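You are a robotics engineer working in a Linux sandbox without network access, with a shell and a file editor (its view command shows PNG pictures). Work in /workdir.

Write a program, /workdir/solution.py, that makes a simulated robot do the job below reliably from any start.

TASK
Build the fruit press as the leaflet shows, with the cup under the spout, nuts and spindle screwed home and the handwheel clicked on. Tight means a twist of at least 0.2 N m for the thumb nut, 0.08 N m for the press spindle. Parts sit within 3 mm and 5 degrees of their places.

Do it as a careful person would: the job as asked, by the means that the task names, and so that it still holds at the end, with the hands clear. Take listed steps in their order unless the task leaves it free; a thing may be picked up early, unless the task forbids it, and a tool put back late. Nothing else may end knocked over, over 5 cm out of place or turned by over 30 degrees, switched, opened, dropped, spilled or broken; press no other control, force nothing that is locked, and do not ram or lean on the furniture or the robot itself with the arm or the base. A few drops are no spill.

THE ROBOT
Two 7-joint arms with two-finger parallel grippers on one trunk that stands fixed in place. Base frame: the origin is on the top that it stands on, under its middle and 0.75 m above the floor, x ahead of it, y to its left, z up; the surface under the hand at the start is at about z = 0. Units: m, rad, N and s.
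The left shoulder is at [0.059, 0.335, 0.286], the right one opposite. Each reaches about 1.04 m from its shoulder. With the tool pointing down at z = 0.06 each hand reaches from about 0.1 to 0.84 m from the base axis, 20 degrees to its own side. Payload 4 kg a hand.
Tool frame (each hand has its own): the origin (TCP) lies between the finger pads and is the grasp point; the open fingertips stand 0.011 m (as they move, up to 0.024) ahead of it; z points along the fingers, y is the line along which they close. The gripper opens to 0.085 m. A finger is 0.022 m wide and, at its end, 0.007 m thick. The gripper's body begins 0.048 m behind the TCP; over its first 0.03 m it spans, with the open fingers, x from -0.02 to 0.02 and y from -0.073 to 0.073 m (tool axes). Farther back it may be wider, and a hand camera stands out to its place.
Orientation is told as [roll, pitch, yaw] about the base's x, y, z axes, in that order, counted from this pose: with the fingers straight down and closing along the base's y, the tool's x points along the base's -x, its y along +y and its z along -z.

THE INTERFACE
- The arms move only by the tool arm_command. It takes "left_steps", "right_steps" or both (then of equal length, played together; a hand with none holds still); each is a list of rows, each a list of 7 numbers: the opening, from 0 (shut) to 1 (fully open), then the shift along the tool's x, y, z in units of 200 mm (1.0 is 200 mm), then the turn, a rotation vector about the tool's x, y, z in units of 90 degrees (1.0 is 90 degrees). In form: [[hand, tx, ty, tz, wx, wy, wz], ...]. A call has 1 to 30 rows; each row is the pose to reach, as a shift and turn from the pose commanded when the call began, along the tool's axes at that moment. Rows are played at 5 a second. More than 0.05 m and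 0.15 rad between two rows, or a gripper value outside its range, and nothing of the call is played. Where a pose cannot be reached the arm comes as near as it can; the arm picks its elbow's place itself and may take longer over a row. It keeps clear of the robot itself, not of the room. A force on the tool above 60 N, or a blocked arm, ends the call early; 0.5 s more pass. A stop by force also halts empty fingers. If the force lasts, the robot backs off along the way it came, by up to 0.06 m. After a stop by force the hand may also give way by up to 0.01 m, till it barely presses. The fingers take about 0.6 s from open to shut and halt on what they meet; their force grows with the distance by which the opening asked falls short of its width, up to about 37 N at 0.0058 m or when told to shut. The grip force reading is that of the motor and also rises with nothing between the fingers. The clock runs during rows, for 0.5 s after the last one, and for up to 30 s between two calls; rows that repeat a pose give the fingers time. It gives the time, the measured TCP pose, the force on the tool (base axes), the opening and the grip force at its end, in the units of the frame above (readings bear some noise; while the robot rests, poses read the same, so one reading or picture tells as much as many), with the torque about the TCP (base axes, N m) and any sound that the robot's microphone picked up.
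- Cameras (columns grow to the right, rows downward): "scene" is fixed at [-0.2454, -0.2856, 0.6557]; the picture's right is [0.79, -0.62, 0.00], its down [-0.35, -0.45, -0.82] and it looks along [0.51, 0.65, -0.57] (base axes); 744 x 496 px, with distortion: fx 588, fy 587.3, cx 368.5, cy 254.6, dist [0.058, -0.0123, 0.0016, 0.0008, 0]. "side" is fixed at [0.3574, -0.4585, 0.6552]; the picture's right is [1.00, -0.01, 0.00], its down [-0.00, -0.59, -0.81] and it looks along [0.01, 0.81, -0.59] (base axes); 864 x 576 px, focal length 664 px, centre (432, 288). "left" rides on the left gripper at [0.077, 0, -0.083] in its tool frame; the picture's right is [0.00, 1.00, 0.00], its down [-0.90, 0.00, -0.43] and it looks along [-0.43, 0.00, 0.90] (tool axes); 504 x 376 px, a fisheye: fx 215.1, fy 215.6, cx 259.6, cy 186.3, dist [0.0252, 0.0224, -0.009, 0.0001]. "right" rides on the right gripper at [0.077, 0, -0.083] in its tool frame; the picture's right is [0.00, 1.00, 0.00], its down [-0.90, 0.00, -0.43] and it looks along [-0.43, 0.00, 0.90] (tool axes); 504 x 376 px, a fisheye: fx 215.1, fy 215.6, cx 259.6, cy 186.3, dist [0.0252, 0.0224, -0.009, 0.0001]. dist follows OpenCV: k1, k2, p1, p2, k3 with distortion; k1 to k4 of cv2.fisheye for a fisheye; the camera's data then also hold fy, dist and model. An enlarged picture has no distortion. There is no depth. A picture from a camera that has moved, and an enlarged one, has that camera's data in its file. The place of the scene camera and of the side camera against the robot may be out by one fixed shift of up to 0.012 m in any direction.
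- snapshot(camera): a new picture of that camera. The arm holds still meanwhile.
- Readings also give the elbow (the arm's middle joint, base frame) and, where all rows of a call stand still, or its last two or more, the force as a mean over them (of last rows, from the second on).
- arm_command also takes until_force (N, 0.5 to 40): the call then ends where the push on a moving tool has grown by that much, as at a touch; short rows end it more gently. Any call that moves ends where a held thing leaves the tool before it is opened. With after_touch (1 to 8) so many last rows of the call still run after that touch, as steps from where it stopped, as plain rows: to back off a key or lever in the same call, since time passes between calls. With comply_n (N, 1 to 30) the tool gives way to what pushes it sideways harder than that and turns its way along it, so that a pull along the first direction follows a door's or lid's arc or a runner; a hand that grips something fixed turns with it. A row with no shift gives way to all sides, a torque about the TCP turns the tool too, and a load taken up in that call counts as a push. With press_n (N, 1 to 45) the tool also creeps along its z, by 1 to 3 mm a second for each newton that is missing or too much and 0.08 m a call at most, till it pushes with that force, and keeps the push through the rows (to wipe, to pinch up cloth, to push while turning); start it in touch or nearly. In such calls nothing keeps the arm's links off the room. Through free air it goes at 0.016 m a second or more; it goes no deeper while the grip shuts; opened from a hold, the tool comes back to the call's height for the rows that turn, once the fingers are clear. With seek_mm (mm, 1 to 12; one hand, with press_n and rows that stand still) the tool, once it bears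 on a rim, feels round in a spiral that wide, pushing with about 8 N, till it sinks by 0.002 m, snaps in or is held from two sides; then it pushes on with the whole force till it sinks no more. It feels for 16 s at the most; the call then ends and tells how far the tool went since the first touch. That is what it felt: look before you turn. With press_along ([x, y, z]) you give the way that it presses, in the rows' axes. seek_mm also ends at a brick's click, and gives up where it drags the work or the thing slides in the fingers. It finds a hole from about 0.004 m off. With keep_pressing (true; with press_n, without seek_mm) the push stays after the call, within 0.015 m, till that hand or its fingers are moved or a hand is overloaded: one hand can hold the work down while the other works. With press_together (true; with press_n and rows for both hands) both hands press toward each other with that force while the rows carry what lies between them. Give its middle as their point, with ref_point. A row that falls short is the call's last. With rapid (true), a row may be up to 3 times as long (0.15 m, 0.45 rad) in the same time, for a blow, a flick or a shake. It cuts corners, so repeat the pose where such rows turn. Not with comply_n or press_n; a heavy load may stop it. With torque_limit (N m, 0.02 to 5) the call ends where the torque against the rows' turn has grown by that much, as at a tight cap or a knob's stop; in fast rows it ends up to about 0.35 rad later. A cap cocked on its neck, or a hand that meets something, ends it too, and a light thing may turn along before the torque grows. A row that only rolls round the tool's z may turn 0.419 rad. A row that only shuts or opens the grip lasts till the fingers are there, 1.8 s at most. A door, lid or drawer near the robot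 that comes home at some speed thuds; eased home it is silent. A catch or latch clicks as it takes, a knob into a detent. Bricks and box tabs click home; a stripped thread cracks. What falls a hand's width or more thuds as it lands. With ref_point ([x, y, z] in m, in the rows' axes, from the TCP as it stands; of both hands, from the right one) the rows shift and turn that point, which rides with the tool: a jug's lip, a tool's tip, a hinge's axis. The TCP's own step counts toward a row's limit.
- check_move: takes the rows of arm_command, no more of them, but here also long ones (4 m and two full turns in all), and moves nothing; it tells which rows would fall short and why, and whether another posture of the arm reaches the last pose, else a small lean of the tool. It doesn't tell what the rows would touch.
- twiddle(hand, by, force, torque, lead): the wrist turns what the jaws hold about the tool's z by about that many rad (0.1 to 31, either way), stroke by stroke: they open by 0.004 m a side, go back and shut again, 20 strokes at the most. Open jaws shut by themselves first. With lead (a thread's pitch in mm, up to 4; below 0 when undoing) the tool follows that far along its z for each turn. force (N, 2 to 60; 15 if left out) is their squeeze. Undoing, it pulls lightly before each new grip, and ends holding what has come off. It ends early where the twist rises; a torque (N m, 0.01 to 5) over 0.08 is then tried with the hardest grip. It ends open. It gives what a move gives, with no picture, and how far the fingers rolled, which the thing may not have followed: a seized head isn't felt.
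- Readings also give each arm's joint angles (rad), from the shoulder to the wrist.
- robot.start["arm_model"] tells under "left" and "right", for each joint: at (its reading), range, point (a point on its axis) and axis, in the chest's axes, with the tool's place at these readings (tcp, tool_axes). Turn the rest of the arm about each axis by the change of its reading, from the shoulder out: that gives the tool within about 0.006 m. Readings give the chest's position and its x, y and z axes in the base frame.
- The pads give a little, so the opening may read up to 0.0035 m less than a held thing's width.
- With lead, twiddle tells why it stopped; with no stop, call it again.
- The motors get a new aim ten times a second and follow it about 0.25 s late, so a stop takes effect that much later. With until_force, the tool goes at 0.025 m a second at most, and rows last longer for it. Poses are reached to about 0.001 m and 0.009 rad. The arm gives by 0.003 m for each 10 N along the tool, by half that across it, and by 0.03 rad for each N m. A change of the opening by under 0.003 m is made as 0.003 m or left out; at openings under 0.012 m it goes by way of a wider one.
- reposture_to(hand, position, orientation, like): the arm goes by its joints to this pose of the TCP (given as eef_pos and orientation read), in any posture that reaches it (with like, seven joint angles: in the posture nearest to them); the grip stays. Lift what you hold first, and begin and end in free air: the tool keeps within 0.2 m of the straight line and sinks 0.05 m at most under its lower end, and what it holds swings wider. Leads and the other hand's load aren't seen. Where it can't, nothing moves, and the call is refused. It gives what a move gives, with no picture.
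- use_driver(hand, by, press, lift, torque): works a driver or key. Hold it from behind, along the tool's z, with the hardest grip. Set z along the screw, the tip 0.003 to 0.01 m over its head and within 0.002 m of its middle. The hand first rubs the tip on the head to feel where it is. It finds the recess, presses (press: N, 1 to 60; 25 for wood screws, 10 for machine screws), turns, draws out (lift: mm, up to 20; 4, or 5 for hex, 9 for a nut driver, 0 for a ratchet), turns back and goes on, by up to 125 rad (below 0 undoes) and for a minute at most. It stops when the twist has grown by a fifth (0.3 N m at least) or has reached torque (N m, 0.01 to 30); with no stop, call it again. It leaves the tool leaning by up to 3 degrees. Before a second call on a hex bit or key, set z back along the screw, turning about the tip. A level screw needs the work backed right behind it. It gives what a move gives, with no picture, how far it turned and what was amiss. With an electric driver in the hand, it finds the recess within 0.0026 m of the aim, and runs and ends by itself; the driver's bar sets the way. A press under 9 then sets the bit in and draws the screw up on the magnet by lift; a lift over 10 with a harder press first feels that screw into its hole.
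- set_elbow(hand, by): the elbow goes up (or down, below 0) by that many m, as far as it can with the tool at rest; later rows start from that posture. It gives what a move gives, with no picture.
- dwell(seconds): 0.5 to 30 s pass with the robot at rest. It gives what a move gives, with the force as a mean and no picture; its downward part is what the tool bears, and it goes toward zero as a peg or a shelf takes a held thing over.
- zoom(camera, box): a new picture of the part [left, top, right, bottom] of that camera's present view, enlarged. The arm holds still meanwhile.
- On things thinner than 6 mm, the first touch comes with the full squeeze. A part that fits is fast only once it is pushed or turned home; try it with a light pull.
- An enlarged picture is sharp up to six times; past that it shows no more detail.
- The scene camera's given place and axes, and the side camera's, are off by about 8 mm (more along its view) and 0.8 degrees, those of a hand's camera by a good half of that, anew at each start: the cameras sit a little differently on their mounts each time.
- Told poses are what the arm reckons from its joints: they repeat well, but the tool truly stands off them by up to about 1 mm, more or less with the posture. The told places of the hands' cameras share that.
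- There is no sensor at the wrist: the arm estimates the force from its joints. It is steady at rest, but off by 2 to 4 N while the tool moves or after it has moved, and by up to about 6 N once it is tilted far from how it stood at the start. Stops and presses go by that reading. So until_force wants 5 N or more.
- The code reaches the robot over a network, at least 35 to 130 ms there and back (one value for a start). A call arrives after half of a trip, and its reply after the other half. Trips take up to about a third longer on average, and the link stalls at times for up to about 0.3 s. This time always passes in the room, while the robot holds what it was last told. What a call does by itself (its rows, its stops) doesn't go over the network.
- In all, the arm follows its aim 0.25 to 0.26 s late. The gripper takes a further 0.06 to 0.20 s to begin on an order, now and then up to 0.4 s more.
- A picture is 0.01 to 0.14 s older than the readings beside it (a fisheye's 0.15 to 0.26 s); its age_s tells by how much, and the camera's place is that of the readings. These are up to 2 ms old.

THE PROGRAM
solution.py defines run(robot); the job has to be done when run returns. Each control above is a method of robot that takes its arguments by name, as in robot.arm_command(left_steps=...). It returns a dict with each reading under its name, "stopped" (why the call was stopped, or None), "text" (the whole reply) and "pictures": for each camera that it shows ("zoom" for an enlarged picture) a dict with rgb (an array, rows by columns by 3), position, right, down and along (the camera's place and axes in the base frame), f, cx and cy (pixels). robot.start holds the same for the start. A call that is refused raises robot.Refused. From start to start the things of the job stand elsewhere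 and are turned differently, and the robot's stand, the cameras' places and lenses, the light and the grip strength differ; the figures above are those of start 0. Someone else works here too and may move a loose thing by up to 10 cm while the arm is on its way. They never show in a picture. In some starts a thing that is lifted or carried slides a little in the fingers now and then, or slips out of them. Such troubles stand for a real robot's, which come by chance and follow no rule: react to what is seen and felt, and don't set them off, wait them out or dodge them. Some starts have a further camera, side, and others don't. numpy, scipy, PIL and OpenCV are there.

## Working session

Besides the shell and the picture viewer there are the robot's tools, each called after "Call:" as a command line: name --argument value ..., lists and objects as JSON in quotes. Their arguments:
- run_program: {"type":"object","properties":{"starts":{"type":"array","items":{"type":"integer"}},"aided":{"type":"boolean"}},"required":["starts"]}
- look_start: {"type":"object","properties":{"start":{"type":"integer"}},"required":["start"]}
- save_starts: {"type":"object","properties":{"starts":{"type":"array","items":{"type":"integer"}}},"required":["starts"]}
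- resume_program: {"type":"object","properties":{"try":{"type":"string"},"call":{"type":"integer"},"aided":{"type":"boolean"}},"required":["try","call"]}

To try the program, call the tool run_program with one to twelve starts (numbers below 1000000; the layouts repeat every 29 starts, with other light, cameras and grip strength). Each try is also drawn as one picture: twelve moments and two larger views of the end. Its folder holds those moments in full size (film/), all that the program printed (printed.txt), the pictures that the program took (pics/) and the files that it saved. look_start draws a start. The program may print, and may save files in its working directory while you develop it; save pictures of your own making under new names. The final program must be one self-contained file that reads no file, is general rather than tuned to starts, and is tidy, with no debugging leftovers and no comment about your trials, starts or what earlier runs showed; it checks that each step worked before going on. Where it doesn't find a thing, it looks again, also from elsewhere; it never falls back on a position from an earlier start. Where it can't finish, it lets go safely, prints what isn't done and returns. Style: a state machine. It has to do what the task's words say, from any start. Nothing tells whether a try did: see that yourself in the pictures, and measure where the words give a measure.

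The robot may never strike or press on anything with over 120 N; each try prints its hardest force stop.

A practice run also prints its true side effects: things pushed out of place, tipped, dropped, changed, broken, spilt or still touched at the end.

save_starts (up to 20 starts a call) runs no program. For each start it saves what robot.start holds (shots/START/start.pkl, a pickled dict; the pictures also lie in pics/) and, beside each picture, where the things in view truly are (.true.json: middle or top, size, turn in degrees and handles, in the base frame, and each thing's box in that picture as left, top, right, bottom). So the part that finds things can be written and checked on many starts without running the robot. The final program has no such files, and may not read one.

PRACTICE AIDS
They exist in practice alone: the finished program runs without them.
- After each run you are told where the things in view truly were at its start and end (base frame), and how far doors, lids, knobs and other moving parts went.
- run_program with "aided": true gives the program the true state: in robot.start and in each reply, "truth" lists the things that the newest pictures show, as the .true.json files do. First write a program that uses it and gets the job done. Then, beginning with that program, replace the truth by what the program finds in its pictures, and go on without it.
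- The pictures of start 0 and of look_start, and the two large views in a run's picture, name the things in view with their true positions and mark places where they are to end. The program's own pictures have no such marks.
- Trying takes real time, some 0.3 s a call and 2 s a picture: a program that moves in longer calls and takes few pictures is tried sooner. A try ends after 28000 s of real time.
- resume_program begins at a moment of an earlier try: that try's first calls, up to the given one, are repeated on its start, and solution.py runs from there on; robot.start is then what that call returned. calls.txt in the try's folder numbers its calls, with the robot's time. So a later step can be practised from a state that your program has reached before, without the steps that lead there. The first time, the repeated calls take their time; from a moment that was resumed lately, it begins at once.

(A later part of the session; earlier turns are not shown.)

```bash
cd /workdir; ls; ls src dev runs; wc -l src/*; df -h . | tail -1; nproc
```

```text
__pycache__
build.py
core.py
dev
dev0.py
dev1.py
ex1.py
ex2.py
ex3.py
ex4.py
ex5.py
mont.py
pics
runs
shots
solution.py
src
src_run.py
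start0
tmp
x0.py
x1.py
x2.py
dev:
__pycache__
ba.py
c1.py
cal0.py
cal1.py
cal2.py
chk.py
d1.py
d2.py
ed.py
f1.py
fix5.pkl
lay.py
lg.sh
m1.py
m2.py
m3.py
m4.py
m5.py
p1.py
re1.py
rv.py
s0.py
s1.py
s2.py
s3.py
s4.py
s5.py
s6.py
s7.py
s8.py
s9.py
sv.py
t1.py
t2.py
t3.py
t4.py
t5.py
t6.py
t7.py
vis0.py

runs:
002_start0
003_start5
004_start5
005_start5
006_start5
007_start5
008_start5
009_start5
010_start5
011_start5
012_start5
013_start5
014_start5
015_start5
016_start34
017_start34
018_start34
019_start34
020_start34
021_start34
022_start34
023_start11
023_start12
023_start3
023_start8
024_start0
024_start1
024_start10
024_start11
024_start2
024_start3
024_start4
024_start5
024_start6
024_start7
024_start8
024_start9
025_start12
025_start13
025_start14
025_start15
025_start16
025_start17
025_start18
025_start19
025_start9
026_start0
026_start34
026_start9
027_start0
027_start11
027_start2
027_start3
027_start34
027_start9

src:
a_geometry.py
b_shapes.py
c_vision.py
d_arms.py
e_space.py
f_parts.py
g_search.py
h_plan.py
i_builder.py
   94 src/a_geometry.py
  251 src/b_shapes.py
  263 src/c_vision.py
  171 src/d_arms.py
  131 src/e_space.py
  137 src/f_parts.py
  170 src/g_search.py
  134 src/h_plan.py
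  443 src/i_builder.py
 1794 total
/dev/vda        252G  3.2G   78G   4% /
2
```

```bash
cd /workdir; cat src/a_geometry.py src/b_shapes.py
```

```text
"""Builds the fruit press.

The hand cameras survey the table and find every part by its edges. A state machine then takes the
parts in the leaflet's order: look, grip, carry, fit, check. Lengths are in mm and poses are 4 x 4
matrices in the base frame; angles are in degrees, except for joints and rotation vectors (rad).
"""
import functools
from dataclasses import dataclass, field, replace
from enum import Enum, auto

import cv2
import numpy as np
from scipy import ndimage
from scipy.spatial.transform import Rotation

# ------------------------------------------------------------------------------------- geometry

inv = np.linalg.inv
norm = np.linalg.norm


def frame(position=(0, 0, 0), axes=np.eye(3)):
    pose = np.eye(4)
    pose[:3, :3], pose[:3, 3] = axes, position
    return pose


def shift(x=0.0, y=0.0, z=0.0):
    return frame((x, y, z))


def turn(axis, degrees):
    c, s = np.cos(np.radians(degrees)), np.sin(np.radians(degrees))
    i, j = {"x": (1, 2), "y": (2, 0), "z": (0, 1)}[axis]
    pose = np.eye(4)
    pose[i, i], pose[i, j], pose[j, i], pose[j, j] = c, -s, s, c
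    return pose


def flat(x, y, yaw, z=0.0):
    return shift(x, y, z) @ turn("z", yaw)


def twist(vector):
    """The pose for a shift and a rotation vector."""
    return frame(vector[:3], Rotation.from_rotvec(vector[3:]).as_matrix())


def untwist(pose):
    return np.r_[pose[:3, 3], Rotation.from_matrix(pose[:3, :3]).as_rotvec()]


def apply(pose, points):
    return np.asarray(points) @ pose[:3, :3].T + pose[:3, 3]


def raised(pose, height):
    return shift(z=height) @ pose


def yaw_of(pose):
    return np.degrees(np.arctan2(pose[1, 0], pose[0, 0]))


def angle_between(a, b):
    return np.degrees(np.arctan2(norm(np.cross(a, b)), np.dot(a, b)))


def wrap(angle, period=360.0):
    return (angle + period / 2) % period - period / 2


def polygon(sides, radius, start=0.0):
    angles = np.radians(start) + 2 * np.pi * np.arange(sides) / sides
    return radius * np.c_[np.cos(angles), np.sin(angles)]


def hexagon(apothem):
    return polygon(6, apothem / np.cos(np.pi / 6))


def rectangle(x0, x1, y0, y1):
    return np.array([[x0, y0], [x1, y0], [x1, y1], [x0, y1]], float)


def spun(corners, degrees):
    return np.asarray(corners) @ turn("z", degrees)[:2, :2].T


def distance_to_segment(points, a, b):
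    share = np.clip((points - a) @ (b - a) / ((b - a) @ (b - a)), 0, 1)
    return norm(points - a - share[..., None] * (b - a), axis=-1)


# --------------------------------------------------------------------------------------- shapes


class Shape:
    """A thing's sharp edges, round sides and convex solids in its own frame, and its tints, the main one first."""

    SPACING = 3.0

    def __init__(self, *tints):
        self.tints = tints or ("grey",)
        self.edges = np.empty((0, 6))
        self.rounds = []
        self.solids = []

    def line(self, a, b):
        a, b = np.array(a, float), np.array(b, float)
        count = int(np.clip(norm(b - a) / self.SPACING, 2, 30))
        share = np.arange(1, count + 1)[:, None] / (count + 1)
        along = np.tile((b - a) / norm(b - a), (count, 1))
        self.edges = np.r_[self.edges, np.c_[a + share * (b - a), along]]
        return self

    def path(self, corners, z):
        for a, b in zip(corners, corners[1:]):
            self.line((*a, z), (*b, z))
        return self

    def outline(self, corners, z):
        return self.path([*corners, corners[0]], z)

    def ring(self, radius, z, at=(0, 0), span=(0, 360)):
        count = int(np.clip(np.radians(span[1] - span[0]) * radius / self.SPACING, 24, 90))
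        angles = np.radians(np.interp(np.arange(count) + 0.5, (0, count), span))
        c, s = np.cos(angles), np.sin(angles)
        self.edges = np.r_[self.edges, np.c_[at[0] + radius * c, at[1] + radius * s, z + 0 * c, -s, c, 0 * c]]
        return self

    def prism(self, corners, z0, z1):
        corners = np.array(corners, float)
        normals = (np.roll(corners, -1, 0) - corners)[:, ::-1] * (1, -1)
        normals /= norm(normals, axis=1)[:, None] * np.sign((normals * (corners - corners.mean(0))).sum())
        planes = np.r_[np.c_[normals, 0 * normals[:, 0], (normals * corners).sum(1)], [[0, 0, 1, z1], [0, 0, -1, -z0]]]
        vertices = np.array([(*corner, z) for z in (z0, z1) for corner in corners])
        self.solids.append((vertices, planes))
        return self

    def block(self, corners, z0, z1):
        """A prism with the edges of both its faces."""
        return self.prism(corners, z0, z1).outline(corners, z0).outline(corners, z1)

    def sides(self, radius, z0, z1, at=(0, 0)):
        self.rounds.append((radius, z0, z1, np.array(at, float)))
        return self

    def rod(self, radius, z0, z1, at=(0, 0)):
        return self.sides(radius, z0, z1, at).prism(polygon(24, radius) + at, z0, z1)

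    def wall(self, inner, outer, z0, z1):
        """The solid between two outlines with equally many corners."""
        for k in range(len(inner)):
            self.prism([inner[k - 1], outer[k - 1], outer[k], inner[k]], z0, z1)
        return self

    def points(self, eye):
        """Edge points with their directions, the outlines of round sides as seen from the eye included."""
        found = [self.edges]
        for radius, z0, z1, at in self.rounds:
            count = int(np.clip((z1 - z0) / 2, 4, 14))
            towards = eye[:2] - at
            spread = np.arccos(min(radius / (norm(towards) + 1e-6), 1))
            for angle in np.arctan2(towards[1], towards[0]) + np.array([-spread, spread]):
                rows = np.tile([*(at + radius * np.array([np.cos(angle), np.sin(angle)])), 0, 0, 0, 1.0], (count, 1))
                rows[:, 2] = np.linspace(z0, z1, count + 2)[1:-1]
                found.append(rows)
        found = np.concatenate(found)
        return found[:, :3], found[:, 3:]

    def visible(self, eye, most):
        """An even choice of the edge points that the eye sees."""
        points, along = self.points(eye)
        chosen = np.arange(0, len(points), len(points) // (3 * most) + 1)
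        chosen = chosen[~self.hides(points[chosen], eye, -0.5)]
        chosen = chosen[np.linspace(0, len(chosen) - 1, min(most, len(chosen))).astype(int)]
        return points[chosen], along[chosen]

    def hides(self, points, eye, margin):
        """Which points a solid, grown by the margin, hides from the eye."""
        planes, firsts = self.faces
        outside = planes[:, :3] @ points.T - planes[:, 3:] - margin
        rate = planes[:, :3] @ (eye - points).T
        crossing = -outside / np.where(abs(rate) < 1e-9, 1e-9, rate)
        enters = np.maximum.reduceat(np.where(rate < 0, crossing, 0), firsts).clip(0)
        return (enters < np.minimum.reduceat(np.where(rate >= 0, crossing, 1), firsts)).any(0)

    def distances(self, points):
        """About how far each point is outside the solids."""
        planes, firsts = self.faces
        return np.maximum.reduceat(planes[:, :3] @ points.T - planes[:, 3:], firsts).min(0)

    def faces(self):
        """The planes of all solids, and where those of each solid begin."""
        planes = [planes for _, planes in self.solids]
        return np.concatenate(planes), np.cumsum([0, *map(len, planes)])[:-1]

    def vertices(self):
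        return np.concatenate([vertices for vertices, _ in self.solids])

    def skin(self):
        """Points all over the solids' surfaces."""
        found = [self.vertices]
        for vertices, planes in self.solids:
            ticks = [np.linspace(low, high, int((high - low) / 7) + 2) for low, high in zip(vertices.min(0), vertices.max(0))]
            grid = np.stack(np.meshgrid(*ticks), -1).reshape(-1, 3)
            depth = (planes[:, 3] - grid @ planes[:, :3].T).min(1)
            found.append(grid[(depth > -0.01) & (depth < 3)])
        return np.concatenate(found)

    def inner(self):
        """Points spread evenly through the solids."""
        points = np.random.default_rng(0).uniform(self.vertices.min(0), self.vertices.max(0), (3000, 3))
        return points[self.distances(points) < -0.8][:200]

    def centre(self):
        return (self.vertices.min(0) + self.vertices.max(0)) / 2

    def radius(self):
        return norm(self.vertices - self.centre, axis=1).max()


POST_Y, POST_TOP, STUD_TOP, PLATFORM, SEAT_X = 83.0, 166.0, 201.0, 60.0, 96.0
STAVE_RADIUS, STAVE_LENGTH = 39.5, 70.0
RACK_SLOTS = [shift(x, y, 12) for x in (-36, 36) for y in (-40, 0, 40)]


def stand_shape():
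    """x points from the platform's middle to the cup's seat."""
    shape = Shape("green", "grey").prism(rectangle(-69, 69, -99, 99), 0, 11).prism(rectangle(0, 129, -32, 32), 0, 11)
    for z in (2, 10):
        shape.path([(-70, -88), (-70, 88)], z).path([(130, -21), (130, 21)], z)
        for side in (1, -1):
            for a, b in (((-58, 100), (58, 100)), ((70, 88), (70, 36)), ((73, 33), (118, 33))):
                shape.path(np.array([a, b]) * (1, side), z)
    for at in ((0, POST_Y), (0, -POST_Y)):
        shape.rod(7, 30, POST_TOP, at).ring(7, POST_TOP, at).rod(4, POST_TOP, STUD_TOP - 1, at).ring(3.1, STUD_TOP, at)
    shape.ring(69.5, PLATFORM - 2).prism(polygon(36, 69.5), 50, PLATFORM - 2)
    return shape.ring(25, 15, (SEAT_X, 0)).ring(22.4, 15, (SEAT_X, 0))


def cup_shape():
    shape = Shape().ring(21, 38.6).ring(18.7, 38.6).ring(21, 0).sides(21, 0, 38.6)
    return shape.prism(polygon(24, 21), 0, 38.6)


def pan_shape():
    """x points along the spout."""
    shape = Shape().ring(62, 23, span=(14, 346)).ring(58.5, 23, span=(14, 346)).ring(62, 0, span=(20, 340))
    shape.outline(hexagon(33.6), 16).prism(hexagon(33.6), 0, 16).prism(polygon(24, 62), 0, 4)
    for k in range(6):
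        shape.path(spun([(48.2, -12), (48.2, 12)], 30 + 60 * k), 18)
        shape.outline(spun([(39, 0), (48.6, -6), (48.6, 6)], 60 * k), 16)
    for k in range(1, 24):
        shape.prism(spun(rectangle(58.5, 61.4, -8.2, 8.2), 15 * k), 0, 23)
    for side in (1, -1):
        shape.path([(64, 11.8 * side), (86, 11.8 * side), (86, 9 * side), (64, 9 * side)], 13.7)
    return shape.prism(rectangle(58, 86, -11.8, 11.8), 0, 13.7)


def stave_shape():
    corners = rectangle(-18, 18, -4, 4)
    shape = Shape("oak", "wood").block(corners, 0, STAVE_LENGTH)
    for corner in corners:
        shape.line((*corner, 0), (*corner, STAVE_LENGTH))
    return shape


def hoop_shape():
    """x points to a corner."""
    shape = Shape().outline(hexagon(48.5), 16).outline(hexagon(36.5), 16).outline(hexagon(48.5), 0)
    return shape.wall(hexagon(36.5), hexagon(48.5), 0, 16)


def plunger_shape():
    return Shape().ring(34, 12).ring(34, 2).rod(34, 0, 12).rod(9, 14, 77).ring(7.8, 78)


def yoke_shape():
    shape = Shape("green", "brass").block(rectangle(-99, 99, -15, 15), 0, 16).ring(13, 20).ring(6.75, 20).rod(13, 16, 20)
    return shape.ring(4.7, 16, (POST_Y, 0)).ring(4.7, 16, (-POST_Y, 0))


def collar_shape(tint, outer, inner, height):
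    return Shape(tint).ring(outer, height).ring(inner, height).ring(outer, 0).rod(outer, 0, height)


def spindle_shape():
    """From the tip up: thread, head and the handwheel's pin."""
    shape = Shape().rod(5.3, 1.5, 26).rod(14, 26, 41).rod(5, 41, 53)
    return shape.ring(3.8, 0).ring(14, 26).ring(14, 41).ring(3.7, 54)


def wheel_shape():
    return Shape("red").ring(27.3, 14).ring(27.3, 0).ring(12, 16).prism(polygon(24, 27.3), 0, 14).prism(polygon(12, 11), 14, 18)


def rack_shape():
    shape = Shape().block(rectangle(-64.5, 64.5, -54.5, 54.5), 0, 12)
    for slot in RACK_SLOTS:
        corners = rectangle(-22, 22, -6.5, 6.5) + slot[:2, 3]
        shape.prism(corners, 12, 22).path(corners[:2], 22).path(corners[2:], 22)
    return shape


def leaflet_shape():
    """A board that leans back by 30 degrees; x points from the middle of its lower edge to its back."""
    shape = Shape()
    for x in np.arange(0, 150, 7.5):
        shape.prism(rectangle(x, 165, -213, 213), x * 1.732, (x + 7.5) * 1.732)
    return shape


def fingertip(gap):
    """How far the fingertips stand ahead of the TCP."""
    return np.sqrt(58.0**2 - (gap / 2 - 6) ** 2) - 34


@functools.lru_cache(maxsize=None)
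def gripper_shape(gap):
    """The hand in the tool frame; its edges are those of the light strip on each finger pad."""
    shape, tip, half = Shape(), fingertip(gap), gap / 2
    for side in (1, -1):
        for start, end, width, outer in ((0, 6, 11, 8), (6, 28, 11, 13), (28, 38, 11, 20), (38, 44, 13, 26), (44, 52, 18, 34), (52, 66, 20, 48)):
            shape.prism(rectangle(-width, width, half, min(half + outer, 75)) * (1, side), tip - end, tip - start)
        for y in (half + 1.6, half + 6.65):
            shape.line((11, side * y, tip - 36.6), (11, side * y, tip - 2.6))
        for z in (tip - 36.6, tip - 2.6):
            shape.line((11, side * (half + 1.6), z), (11, side * (half + 6.65), z))
    knuckles = min(half + 64, 75)
    shape.prism(rectangle(-20, 20, -knuckles, knuckles), -93, -48).prism(polygon(12, 44), -170, -80)
    shape.prism(rectangle(-56, -30, -18, 18), -118, -80).prism(rectangle(30, 80, -46, 46), -170, -135)
    return shape


CAMERA_BODY = Shape().prism(rectangle(66, 102, -16, 16), -114, -79).prism(rectangle(38, 70, -16, 16), -130, -100)
```

```bash
cd /workdir; cat src/c_vision.py
```

```text
# --------------------------------------------------------------------------------------- vision

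CAMERA_MOUNT = frame((76.8, 0, -82.5), [[0, -0.90268, -0.43031], [1, 0, 0], [0, -0.43031, 0.90268]])
TINTS = {"wood": (0, 0), "oak": (0.14, 0), "grey": (-0.22, 0.33), "green": (-0.63, 0.15), "red": (0.76, 0.28), "brass": (0.04, -0.65), "blue": (-1.0, 0.9)}
DIRECTIONS = 8


def chroma(rgb):
    """The logarithms of red and of blue over green."""
    logs = np.log(cv2.blur(np.asarray(rgb, np.float32), (3, 3)) + 4)
    return logs[..., ::2] - logs[..., 1:2]


def direction_of(x, y):
    return np.rint(np.arctan2(y, x) * DIRECTIONS / np.pi).astype(int) % DIRECTIONS


class Lens:
    """A hand camera: its fisheye's data, how it renders the table's wood, and how far it sits off its told mount."""

    def __init__(self, picture):
        self.data, self.error = picture, np.zeros(6)
        colours = chroma(picture["rgb"]).reshape(-1, 2)
        self.wood = np.median(colours[(abs(colours - (0.35, -0.52)) < (0.25, 0.37)).all(1)], 0)

    @property
    def mount(self):
        return CAMERA_MOUNT @ twist(self.error)

    def box_around(self, ray, half_angle):
        """The square of the fisheye picture that spans an angle (rad) to each side of a ray."""
        data = self.data
        off_axis = np.arctan2(norm(ray[:2]), ray[2])
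        bent = off_axis * (1 + np.dot(data["dist"][:4], off_axis ** np.array([2, 4, 6, 8])))
        middle = np.array([data["cx"], data["cy"]]) + data["f"] * bent * ray[:2] / (norm(ray[:2]) + 1e-9)
        size = np.array(data["rgb"].shape[1::-1])
        half = np.clip(data["f"] * half_angle, size[0] / 12, size[1] / 2)
        middle = np.clip(middle, half, size - half)
        return [int(round(value)) for value in (*(middle - half), *(middle + half))]


class View:
    """An enlarged picture of a hand camera, with the pose and opening that the hand had."""

    def __init__(self, picture, lens, tcp, gap):
        left, _, right = np.linalg.svd(np.array([picture["right"], picture["down"], picture["along"]]).T)
        self.tool = frame(tcp, left @ right @ CAMERA_MOUNT[:3, :3].T)
        self.lens, self.gap = lens, gap
        self.rgb = np.asarray(picture["rgb"], np.uint8)
        self.focal, self.middle = picture["f"], np.array([picture["cx"], picture["cy"]])

    @property
    def camera(self):
        return self.tool @ self.lens.mount

    @property
    def eye(self):
        return self.camera[:3, 3]

    @property
    def gripper(self):
        return gripper_shape(round(self.gap, 1)), self.tool

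    def pixels(self, seen):
        """Pixels of points given in the camera's frame."""
        return self.middle + self.focal * seen[..., :2] / np.maximum(seen[..., 2:], 1e-3)

    def project(self, points):
        return self.pixels(apply(inv(self.camera), points))

    def inside(self, pixels, border=4):
        return ((pixels >= border) & (pixels < np.array(self.rgb.shape[1::-1]) - 1 - border)).all(-1)

    def shows(self, points, border=4):
        return self.inside(self.project(points), border)

    def scale_at(self, point):
        """Pixels for each mm."""
        return self.focal / max(apply(inv(self.camera), point)[2], 1)

    def levels(self):
        """The picture on a root scale, where dark edges count as much as bright ones."""
        return np.uint8(15.7 * np.sqrt(self.rgb + np.float32(8)) + 0.5)

    def tints(self):
        colours = chroma(self.rgb) - np.float32(self.lens.wood)
        return np.uint8(np.argmin([((colours - np.float32(tint)) ** 2).sum(-1) for tint in TINTS.values()], 0))

    def tinted(self, *tints):
        return np.array([name in tints for name in TINTS])[self.tints]

    def edge_distances(self):
        """At half size, for each direction of the normal, the distance (px of the full size) to the nearest edge."""
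        image = cv2.pyrDown(self.levels)
        edges = cv2.Canny(image, 20, 40, L2gradient=True) > 0
        dx, dy = (cv2.Sobel(image, cv2.CV_32F, *order) for order in ((1, 0), (0, 1)))
        angles = np.arctan2(2 * (dx * dy).sum(-1), (dx * dx - dy * dy).sum(-1)) * DIRECTIONS / (2 * np.pi)
        masks = [edges & (abs(wrap(angles - k, DIRECTIONS)) < 0.9) for k in range(DIRECTIONS)]
        return np.uint8([2 * cv2.distanceTransform(np.uint8(~mask), cv2.DIST_L2, 3).clip(0, 127) for mask in masks])

    def silhouette(self, bodies):
        mask, to_camera = np.zeros(self.rgb.shape[:2], np.uint8), inv(self.camera)
        for shape, pose in bodies:
            for vertices, _ in shape.solids:
                seen = apply(to_camera @ pose, vertices)
                if seen[:, 2].min() > 1:
                    cv2.fillConvexPoly(mask, cv2.convexHull(np.int32(np.rint(self.pixels(seen)).clip(-9000, 9000))), 1)
        return mask > 0

    def nearest_edges(self, pixels, normals, reach, tints):
        """Offset (px) and contrast of the best edge within reach along each normal, beside one of the tints.

        Grey things mirror other tints, so any edge will do for them.
        """
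        step = max(0.5, reach / 12)
        low, high = np.int32(pixels.min(0) - 2 * reach - 6).clip(0), np.int32(pixels.max(0) + 2 * reach + 7)
        image = cv2.GaussianBlur(np.float32(self.levels[low[1]:high[1], low[0]:high[0]]), (0, 0), max(0.8, step))
        offsets = step * np.arange(-np.ceil(reach / step) - 2, np.ceil(reach / step) + 2.5)
        profile = 0
        for aside in (-3 * step, 0, 3 * step):
            starts = pixels - low + aside * normals[:, ::-1] * (1, -1)
            grid = (starts[:, None] + offsets[:, None] * normals[:, None]).astype(np.float32)
            profile = profile + cv2.remap(image, grid, None, cv2.INTER_CUBIC, borderMode=cv2.BORDER_REPLICATE) / 3
        slope = norm(profile[:, 2:] - profile[:, :-2], axis=2)
        before, here, after, offsets = slope[:, :-2], slope[:, 1:-1], slope[:, 2:], offsets[2:-2]
        merit = np.where((here > before) & (here >= after), np.sqrt(here) * np.exp(-((offsets / reach) ** 2)), 0)
        if "grey" not in tints:
            grid = np.float32(pixels[:, None] + offsets[:, None] * normals[:, None])
            merit *= cv2.remap(cv2.dilate(np.uint8(self.tinted(*tints)), np.ones((7, 7))), grid, None, cv2.INTER_NEAREST)
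        best = np.arange(len(pixels)), merit.argmax(1)
        a, b, c = before[best], here[best], after[best]
        return offsets[best[1]] + step * 0.5 * (a - c) / np.minimum(a - 2 * b + c, -1e-6), np.where(merit[best] > 0, b, 0)


def hidden(points, eye, bodies):
    """Which points lie behind or in one of the bodies."""
    found = np.zeros(len(points), bool)
    for shape, pose in bodies:
        back = inv(pose)
        found[~found] = shape.hides(apply(back, points[~found]), apply(back, eye), 0.5)
    return found


class Matches:
    """The edge points of a shape that one view shows, each paired with an edge of the picture."""

    FAINTEST = 2.5

    def __init__(self, view, shape, pose, reach, others=()):
        self.view, camera = view, view.camera
        eye = apply(inv(pose), camera[:3, 3])
        points, along = shape.points(eye)
        to_camera = inv(camera) @ pose
        seen = apply(to_camera, points)
        shown = (seen[:, 2] > 10) & view.inside(view.pixels(seen))
        shown[shown] = ~shape.hides(points[shown], eye, -0.5)
        shown[shown] = ~hidden(apply(pose, points[shown]), view.eye, others)
        self.points, pixels = points[shown], view.pixels(seen[shown])
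        tangents = view.pixels(apply(to_camera, self.points + 0.1 * along[shown])) - pixels
        self.normals = tangents[:, ::-1] * (1, -1) / (norm(tangents, axis=1)[:, None] + 1e-12)
        self.scale = view.focal / np.median(seen[shown, 2]) if shown.any() else 1.0
        self.reach = max(reach * self.scale, 1.5)
        offsets, contrast = view.nearest_edges(pixels, self.normals, self.reach, shape.tints) if shown.any() else np.zeros((2, 0))
        self.targets = pixels + offsets[:, None] * self.normals
        self.weights = np.where(contrast > self.FAINTEST, np.minimum(contrast / 12, 1), 0)

    def linearise(self, pose):
        """Misses (mm), their weights, and their slopes by a twist of the thing and of the camera."""
        to_camera = inv(self.view.camera) @ pose
        seen = apply(to_camera, self.points)
        misses = ((self.view.pixels(seen) - self.targets) * self.normals).sum(1)
        weights = self.weights / (1 + (misses / max(self.reach / 4, 0.5)) ** 2)
        slope = np.c_[self.normals, -(self.normals * seen[:, :2]).sum(1) / seen[:, 2]] * self.view.focal / seen[:, 2:] / self.scale
        local = slope @ to_camera[:3, :3]
        return misses / self.scale, weights, np.c_[local, np.cross(self.points, local)], -np.c_[slope, np.cross(seen, slope)]

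    def agreeing(self, pose):
        """For each point, whether the picture has an edge right on it."""
        return (self.weights > 0) & (abs(self.linearise(pose)[0]) < max(1.0, 0.9 / self.scale))


def fit(shape, pose, views, doubt, reaches, others=(), plane=np.eye(4)):
    """Moves a shape onto the edges of the views; returns its pose and the share of its edges that are there.

    doubt is how far its middle may be off (3 in mm) and it may be turned (3 in degrees), along the axes of
    the plane. Its size is left a little free, so that a slight misfit does not pass for a change of distance.
    """
    stiffness = 1 / np.r_[doubt[:3], np.radians(doubt[3:]), 0.3 / shape.radius] ** 2
    axes = frame(shape.centre, pose[:3, :3].T @ plane[:3, :3])
    turned, lever = axes[:3, :3], np.cross(np.eye(3), shape.centre)
    to_own = np.block([[turned, lever @ turned], [np.zeros((3, 3)), turned]])
    first, moved = pose, np.zeros(7)
    for reach in reaches:
        matches = [Matches(view, shape, pose, reach, [*others, view.gripper]) for view in views]
        for _ in range(4):
            system, pull = np.diag(stiffness), stiffness * moved
            for match in matches:
                misses, weights, slopes, _ = match.linearise(pose)
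                slopes = np.c_[slopes @ to_own, (slopes[:, :3] * (match.points - shape.centre)).sum(1)]
                system = system + slopes.T @ (slopes * weights[:, None])
                pull = pull + slopes.T @ (weights * (misses + slopes[:, 6] * moved[6]))
            moved = moved - np.linalg.solve(system, pull)
            pose = first @ axes @ twist(moved[:6]) @ inv(axes)
    agreeing = np.concatenate([Matches(view, shape, pose, 1.6, [*others, view.gripper]).agreeing(pose) for view in views])
    return pose, agreeing.sum() / max(len(agreeing), 15)


def edge_support(shape, views, places, attitudes, slack):
    """For each attitude and place, how well the shape's edges would lie on edges of the views."""
    hits, seen = np.zeros((2, len(attitudes), len(places)), np.float32)
    for view in views:
        to_camera = inv(view.camera)
        middles = np.float32(apply(to_camera, places))
        near = np.flatnonzero(view.inside(view.pixels(middles), -0.5 * shape.radius * view.focal / middles[:, 2:].clip(1)))
        if not len(near):
            continue
        middle, middles = places[near].mean(0), middles[near]
        merits = np.float32(np.exp(-0.5 * (np.arange(256) / (slack * view.scale_at(middle))) ** 2))
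        table = np.pad(merits[view.edge_distances], ((0, 0), (1, 1), (1, 1)), constant_values=-1)
        for k, attitude in enumerate(attitudes):
            points, along = shape.visible(apply(inv(attitude), view.eye - middle), 48)
            offsets, along = apply(attitude, points) @ to_camera[:3, :3].T, along @ (to_camera @ attitude)[:3, :3].T
            there = apply(to_camera, middle) + offsets
            tangents = view.pixels(there + along) - view.pixels(there)
            x, y, z = (middles[:, axis, None] + np.float32(offsets[:, axis]) for axis in range(3))
            zoom = np.float32(view.focal / 2) / z.clip(1)
            columns = np.int32(x * zoom + np.float32(view.middle[0] / 2 + 1.5)).clip(0, table.shape[2] - 1)
            rows = np.int32(y * zoom + np.float32(view.middle[1] / 2 + 1.5)).clip(0, table.shape[1] - 1)
            found = table[direction_of(tangents[:, 1], -tangents[:, 0]), rows, columns]
            hits[k, near] += found.clip(0).sum(1)
            seen[k, near] += (found >= 0).sum(1)
    return hits / (seen + 12)


def calibrate(lens, finger_views, shape, pose, views):
    """Finds how the camera sits on its mount, from the hand's own fingers and a thing seen from several sides."""
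    lens.error = np.zeros(6)
    shifts = np.mgrid[-9:9:0.8, -9:9:0.8, -16:16:1.5].reshape(3, -1).T
    support = sum(edge_support(view.gripper[0], [view], view.tool[:3, 3] - shifts @ view.camera[:3, :3].T, [frame(axes=view.tool[:3, :3])], 0.6)
                  for view in finger_views)
    lens.error[:3] = shifts[support.argmax()]
    stiffness = 1 / np.array([5, 5, 8, 0.015, 0.015, 0.015, 50, 50, 1.0, 0.002, 0.002, 0.5]) ** 2
    first, moved = pose, np.r_[lens.error, np.zeros(6)]
    for reach in (12, 10, 8, 6, 4, 3, 2, 1.5, 1, 1, 0.7):
        fingers = [Matches(view, *view.gripper, min(reach, 2.0)) for view in finger_views]
        matches = [Matches(view, shape, pose, reach, [view.gripper]) for view in views]
        for _ in range(4):
            system, pull = np.diag(stiffness), stiffness * moved
            for match in fingers + matches:
                on_hand = match in fingers
                misses, weights, by_thing, by_camera = match.linearise(match.view.tool if on_hand else pose)
                slopes = np.c_[by_camera, by_thing * (not on_hand)]
                weights = weights * (4 if on_hand else 0.3)
                system = system + slopes.T @ (slopes * weights[:, None])
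                pull = pull + slopes.T @ (weights * misses)
            moved = moved - np.linalg.solve(system, pull)
            lens.error, pose = moved[:6], first @ twist(moved[6:])
    return pose
```

```bash
cd /workdir; cat src/d_arms.py src/e_space.py
```

```text
# ----------------------------------------------------------------------------------------- arms

SHOULDERS = {"left": np.array([60, 330, 285.8]), "right": np.array([60, -330, 285.8])}
JOINT_SIGNS = {"left": np.array([-1, 1, 1, 1, 1, 1, 1]), "right": np.array([1, 1, -1, 1, -1, 1, -1])}
JOINT_LIMITS = np.array([3.054, 2.199, 3.054, 2.531, 3.054, 2.042, 3.054])
UPPER_ARM, FOREARM, WRIST = 420.8, 314.4, 309.5
PARKED = np.array([0.1, 0.05, 0, 0.6, 0, 1.3, 0])
DOWN = np.diag([-1.0, 1.0, -1.0, 1.0])
FULL_OPENING = 85.0


def pointing(yaw, pitch=0.0):
    """Fingers down, camera opposite the yaw's direction; a positive pitch raises the camera."""
    return turn("z", yaw) @ turn("y", pitch) @ DOWN


def bearing(side, pose):
    """The direction of a place from an arm's shoulder."""
    x, y, _ = pose[:3, 3] - SHOULDERS[side]
    return np.degrees(np.arctan2(y, x))


def ball_joint(angles):
    return turn("z", angles[0]) @ turn("y", angles[1]) @ turn("z", angles[2])


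def ball_angles(axes):
    return np.array([np.arctan2(axes[1, 2], axes[0, 2]), np.arccos(np.clip(axes[2, 2], -1, 1)), np.arctan2(axes[2, 1], -axes[2, 0])])


def forward(side, joints):
    """The elbow's and the wrist's place and the tool's pose."""
    angles = np.degrees(joints * JOINT_SIGNS[side])
    elbow = frame(SHOULDERS[side]) @ ball_joint(angles[:3]) @ shift(z=UPPER_ARM)
    wrist = elbow @ turn("y", angles[3]) @ shift(z=FOREARM)
    return elbow[:3, 3], wrist[:3, 3], wrist @ ball_joint(angles[4:] + (0, 0, 180)) @ shift(z=WRIST)


def posture(side, tool, swivel=0.0):
    """Joints for a tool pose, with the elbow swivelled (degrees) from straight up; None if out of range."""
    wrist = tool[:3, 3] - WRIST * tool[:3, 2] - SHOULDERS[side]
    length = norm(wrist)
    cosine = (length**2 - UPPER_ARM**2 - FOREARM**2) / (2 * UPPER_ARM * FOREARM)
    if abs(cosine) > 0.97:
        return None
    bend = np.arccos(cosine)
    lean = np.arccos(wrist[2] / length) - np.arctan2(FOREARM * np.sin(bend), UPPER_ARM + FOREARM * cosine)
    bearing = np.arctan2(wrist[1], wrist[0])
    shoulder = np.array([bearing, lean, 0.0])
    upper = ball_joint(np.degrees(shoulder))
    if swivel:
        upper = twist(np.r_[0, 0, 0, np.radians(swivel) * wrist / length]) @ upper
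        shoulder = ball_angles(upper)
        if abs(shoulder[2]) > np.pi / 2:
            shoulder = wrap(shoulder * (1, -1, 1) + (np.pi, 0, np.pi), 2 * np.pi)
    hand = ball_angles((upper @ turn("y", np.degrees(bend))).T @ tool @ turn("z", 180))
    joints = np.r_[shoulder, bend, hand] * JOINT_SIGNS[side]
    return joints if (abs(joints) < JOINT_LIMITS - 0.03).all() else None


def swivel_of(side, joints):
    elbow, wrist, _ = forward(side, joints)
    line, upper = wrist - SHOULDERS[side], elbow - SHOULDERS[side]
    aside = np.cross(line, (0, 0, 1))
    return np.degrees(np.arctan2(upper @ aside, upper @ np.cross(aside, line) / norm(line)))


class Setback(Exception):
    """Something did not go as planned."""


class Slipped(Setback):
    """The held part has left the fingers."""


class Hand:
    """One arm with its gripper and camera."""

    def __init__(self, robot, side):
        self.robot, self.side = robot, side
        self.lens = Lens(robot.start["pictures"][side])
        self.read(robot.start)
        self.aim, self.opening = self.tool, min(self.gap, FULL_OPENING)
        self.held_width = None

    def read(self, reply):
        def reading(name):
            return np.array(reply[f"{self.side}_{name}"], float)

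        axes = Rotation.from_euler("xyz", reading("orientation")).as_matrix()
        self.tool = frame(1000 * reading("eef_pos"), axes) @ DOWN
        self.joints, self.gap = reading("joint angles"), 1000 * float(reading("finger_gap"))
        self.reply = reply

    def holds(self, width):
        return max(width - 5, width / 2) < self.gap < width + 5

    def call(self, control, **arguments):
        """Works a control; afterwards the aim is where the tool is. Returns whether a stop that was asked for came."""
        self.read(getattr(self.robot, control)(**arguments))
        self.aim, stopped = self.tool, self.reply["stopped"]
        if self.held_width and (not self.holds(self.held_width) or "left the tool" in (stopped or "")):
            raise Slipped("the part slipped out of the fingers")
        if stopped and not {"until_force", "torque"} & set(arguments):
            raise Setback(stopped)
        return bool(stopped)

    def play(self, poses, **options):
        """Plays one row for each pose."""
        steps = [untwist(inv(self.aim) @ pose) / np.repeat([200, np.pi / 2], 3) for pose in poses]
        rows = [[self.opening / FULL_OPENING, *map(float, step)] for step in steps]
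        stopped = self.call("arm_command", **{f"{self.side}_steps": rows}, **options)
        if not stopped and "press_n" not in options:
            self.aim = poses[-1]
        return stopped

    def move(self, goal, pace=30.0, settle=2, **options):
        """Goes straight to a pose, by about pace mm a row."""
        start, way = self.aim, untwist(inv(self.aim) @ goal)
        count = int(max(norm(way[:3]) / pace, norm(way[3:]) / 0.13)) + 1
        poses = [start @ twist(way * k / count) for k in range(1, count + 1)] + [goal] * settle
        return any(self.play(poses[first:first + 30], **options) for first in range(0, len(poses), 30))

    def feel(self, goal, force=12.0, pace=5.0):
        """Goes slowly to a pose; returns whether it touched something on the way."""
        return self.move(goal, pace, until_force=force)

    def home_in(self, goal):
        """Goes to a pose near by, and takes up what the joints' friction leaves over."""
        for _ in range(5):
            miss = untwist(inv(self.tool) @ goal)
            if norm(miss[:3]) < 0.35 and norm(miss[3:]) < 0.005:
                break
            if norm(miss[:3]) < 6:
                self.move(self.aim @ twist(miss))
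            elif self.feel(self.aim @ twist(miss)):
                raise Setback("the hand touched something on its way")

    def rise(self, height):
        self.move(raised(self.aim, height), pace=12)

    def set_opening(self, opening):
        self.opening, self.held_width = float(np.clip(opening, 0, FULL_OPENING)), None
        if abs(self.gap - self.opening) > 1.5:
            self.play([self.aim] * 3)

    def swing(self, joints, halvings=2):
        """Goes by the joints to a posture."""
        tool = forward(self.side, joints)[2]
        angles = Rotation.from_matrix((tool @ DOWN)[:3, :3]).as_euler("xyz")
        try:
            self.call("reposture_to", hand=self.side, position=(tool[:3, 3] / 1000).tolist(), orientation=angles.tolist(), like=joints.tolist())
        except self.robot.Refused:
            if not halvings:
                raise
            self.swing((self.joints + joints) / 2, halvings - 1)
            self.swing(joints, halvings - 1)
        self.aim = tool

    def zoom(self, box):
        return View(self.robot.zoom(camera=self.side, box=box)["pictures"]["zoom"], self.lens, self.tool[:3, 3], self.gap)

    def look(self, point, radius):
        """An enlarged picture of the ball around a point."""
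        ray = apply(inv(self.tool @ self.lens.mount), point)
        return self.zoom(self.lens.box_around(ray, np.arctan2(radius, norm(ray))))

    def look_about(self):
        """Six enlarged pictures that cover what lies beyond the fingers."""
        middle = int(self.lens.data["cx"])
        return [self.zoom([middle + left, top, middle + left + 120, top + 120]) for left in (-170, -60, 50) for top in (0, 110)]
# ----------------------------------------------------------------------------------- free space

MAP_ORIGIN, MAP_CELL, MAP_SIZE = np.array([-160.0, -900.0]), 2.5, (400, 780)
MAST = np.array([0, 0, 90.0]), np.array([-210, 0, 900.0])
CLAMP = Shape().rod(52, 0, 80).prism(rectangle(-120, 72, -32, 32), 0, 108)


def cells_of(points):
    """Row and column of the map's cell under each point."""
    cells = np.rint((points[..., :2] - MAP_ORIGIN) / MAP_CELL).astype(int)
    return cells[..., 0].clip(0, MAP_SIZE[0] - 1), cells[..., 1].clip(0, MAP_SIZE[1] - 1)


def height_map(things):
    """The height of the highest solid over each cell."""
    heights = np.zeros(MAP_SIZE, np.float32)
    solids = [apply(pose, vertices) for shape, pose in things for vertices, _ in shape.solids]
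    for vertices in sorted(solids, key=lambda solid: solid[:, 2].max()):
        hull = cv2.convexHull(np.column_stack(cells_of(vertices)[::-1]).astype(np.int32))
        cv2.fillConvexPoly(heights, hull, float(vertices[:, 2].max()))
    return heights


def hand_skin(gap):
    return np.r_[gripper_shape(float(round(gap))).skin, CAMERA_BODY.skin]


def links(side, joints):
    """The arm's column, upper arm, forearm and wrist, each as two ends and a radius."""
    elbow, wrist, tool = forward(side, joints)
    shoulder = SHOULDERS[side]
    return [(shoulder * (1, 1, 0), shoulder, 52), (shoulder, elbow, 60), (elbow, wrist, 56), (wrist, apply(tool, (0, 0, -150)), 48)]


class Space:
    """The room that one arm has: among the things on the table, the walls, the mast and the other arm."""

    LAYER, CEILING, AMPLE = 4.0, 360.0, 60.0

    def __init__(self, heights, corner, postures):
        self.corner, self.postures = corner, postures
        layers, taken, beside = [], None, None
        for z in np.arange(0, self.CEILING, self.LAYER):
            if taken is None or (taken != (heights > z + 1)).any():
                taken = heights > z + 1
                beside = cv2.distanceTransform(np.uint8(~taken), cv2.DIST_L2, 5)
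                beside = np.uint8(np.clip(beside - 0.5, 0, self.AMPLE / MAP_CELL) * MAP_CELL)
            layers.append(np.minimum(beside, layers[-1] + np.uint8(self.LAYER)) if layers else beside)
        self.field = np.array(layers)

    def distances(self, points):
        """From each point to the nearest thing or wall."""
        layer = (points[..., 2] / self.LAYER).astype(int).clip(0, len(self.field) - 1)
        found = self.field[(layer, *cells_of(points))].astype(float)
        return np.minimum(found, (self.corner - points[..., :2]).min(-1))

    def around(self, points):
        """The room around a body; below zero by how much of it is inside something."""
        distances = self.distances(points)
        return distances.min() - 0.2 * (distances <= 0).sum()

    def for_posture(self, side, joints, skin):
        """The room around an arm whose hand has this skin."""
        own, other = links(side, joints), [link for name in SHOULDERS if name != side for link in links(name, self.postures[name])]
        points = apply(forward(side, joints)[2], skin)
        rooms = [self.around(points), 3 * points[:, 2].min() + 12]
        spine = np.concatenate([np.linspace(a, b, 7) for a, b, _ in own[1:]])
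        radii = np.repeat([radius for _, _, radius in own[1:]], 7)
        rooms.append((self.corner - spine[1:, :2] - radii[1:, None]).min())
        rooms.append((self.distances(spine[7:]) - radii[7:]).min() + 25)
        for a, b, radius in [*other, (*MAST, 25)]:
            rooms.append((distance_to_segment(spine, a, b) - radii).min() - radius)
        for a, b, radius in [*other, (*MAST, 25), *own[:2]]:
            rooms.append(distance_to_segment(points[::9], a, b).min() - radius)
        return min(rooms)

    def reach(self, side, tool, skin):
        """The posture with most room and ease for a tool pose, and that room; None if there is none."""
        options = []
        for swivel in (0, 20, -20, 40, -40):
            joints = posture(side, tool, swivel)
            if joints is not None:
                options.append((joints, self.for_posture(side, joints, skin)))
                if not swivel and options[0][1] > 8 and strain(joints) < 1:
                    break
        return max(options, key=lambda option: min(option[1], 15) - strain(option[0]), default=None)

    def passable(self, side, start, end, skin, margin):
        """Whether the way between two postures has the margin, or near its ends at least the room that they have."""
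        count = int(norm((end - start) * (700, 600, 400, 500, 300, 330, 130)) / 14) + 2
        ends = [self.for_posture(side, joints, skin) - 1 for joints in (start, end)]
        for k in np.random.default_rng(0).permutation(count - 1) + 1:
            needed = min(margin, ends[0] + 1.5 * (k - 1), ends[1] + 1.5 * (count - k - 1))
            if self.for_posture(side, start + (end - start) * k / count, skin) < needed:
                return False
        return True

    def routes(self, side, start, end, skin):
        """Ways from one posture to another, short and roomy ones first: a straight rise, then postures to swing through.

        The last posture may lie straight above the end.
        """
        def stations(joints):
            tool, swivel = forward(side, joints)[2], swivel_of(side, joints)
            found = [(0, [joints])]
            for height in (50, 100, 160, 230):
                lifted = posture(side, raised(tool, height), swivel)
                if lifted is None or abs(lifted - found[-1][1][0]).max() > 0.7:
                    break
                found.append((height, [lifted]))
            drawn_up = [np.r_[joints[0], lean, 0, bend, 0, wrist, joints[6]] for lean, bend, wrist in ((0.15, 1.25, 1.74), (0.3, 0.7, 1.6))]
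            return found + [(height, [*path, high]) for height, path in found[::2] for high in drawn_up]

        @functools.lru_cache(maxsize=None)
        def clear(a, b, margin):
            return self.passable(side, np.array(a), np.array(b), skin, margin)

        found = [(rise, [*up, *down[::-1]], (rise + drop) / 400) for rise, up in stations(start) for drop, down in stations(end)]
        found.sort(key=lambda way: way[2] + abs(np.diff(way[1], axis=0)).max(1).sum() + 0.4 * len(way[1]))
        for margin in (28, 12, 3):
            for rise, path, _ in found:
                if all(clear(tuple(a), tuple(b), margin) for a, b in zip(path, path[1:])):
                    yield rise, path[1:]


def strain(joints):
    """A cost for joints near their limits and for an elbow that is swung out."""
    slack = np.array([0.45, 0.2, 0.3, 0.2, 0.3, 0.2, 0.6])
    return 6 * (np.clip(1 - (JOINT_LIMITS - abs(joints)) / slack, 0, None) ** 2).sum() + 3 * abs(joints[2]) + 4 * max(0.5 - joints[3], 0) + 6 * max(0.35 - abs(joints[5]), 0)
```

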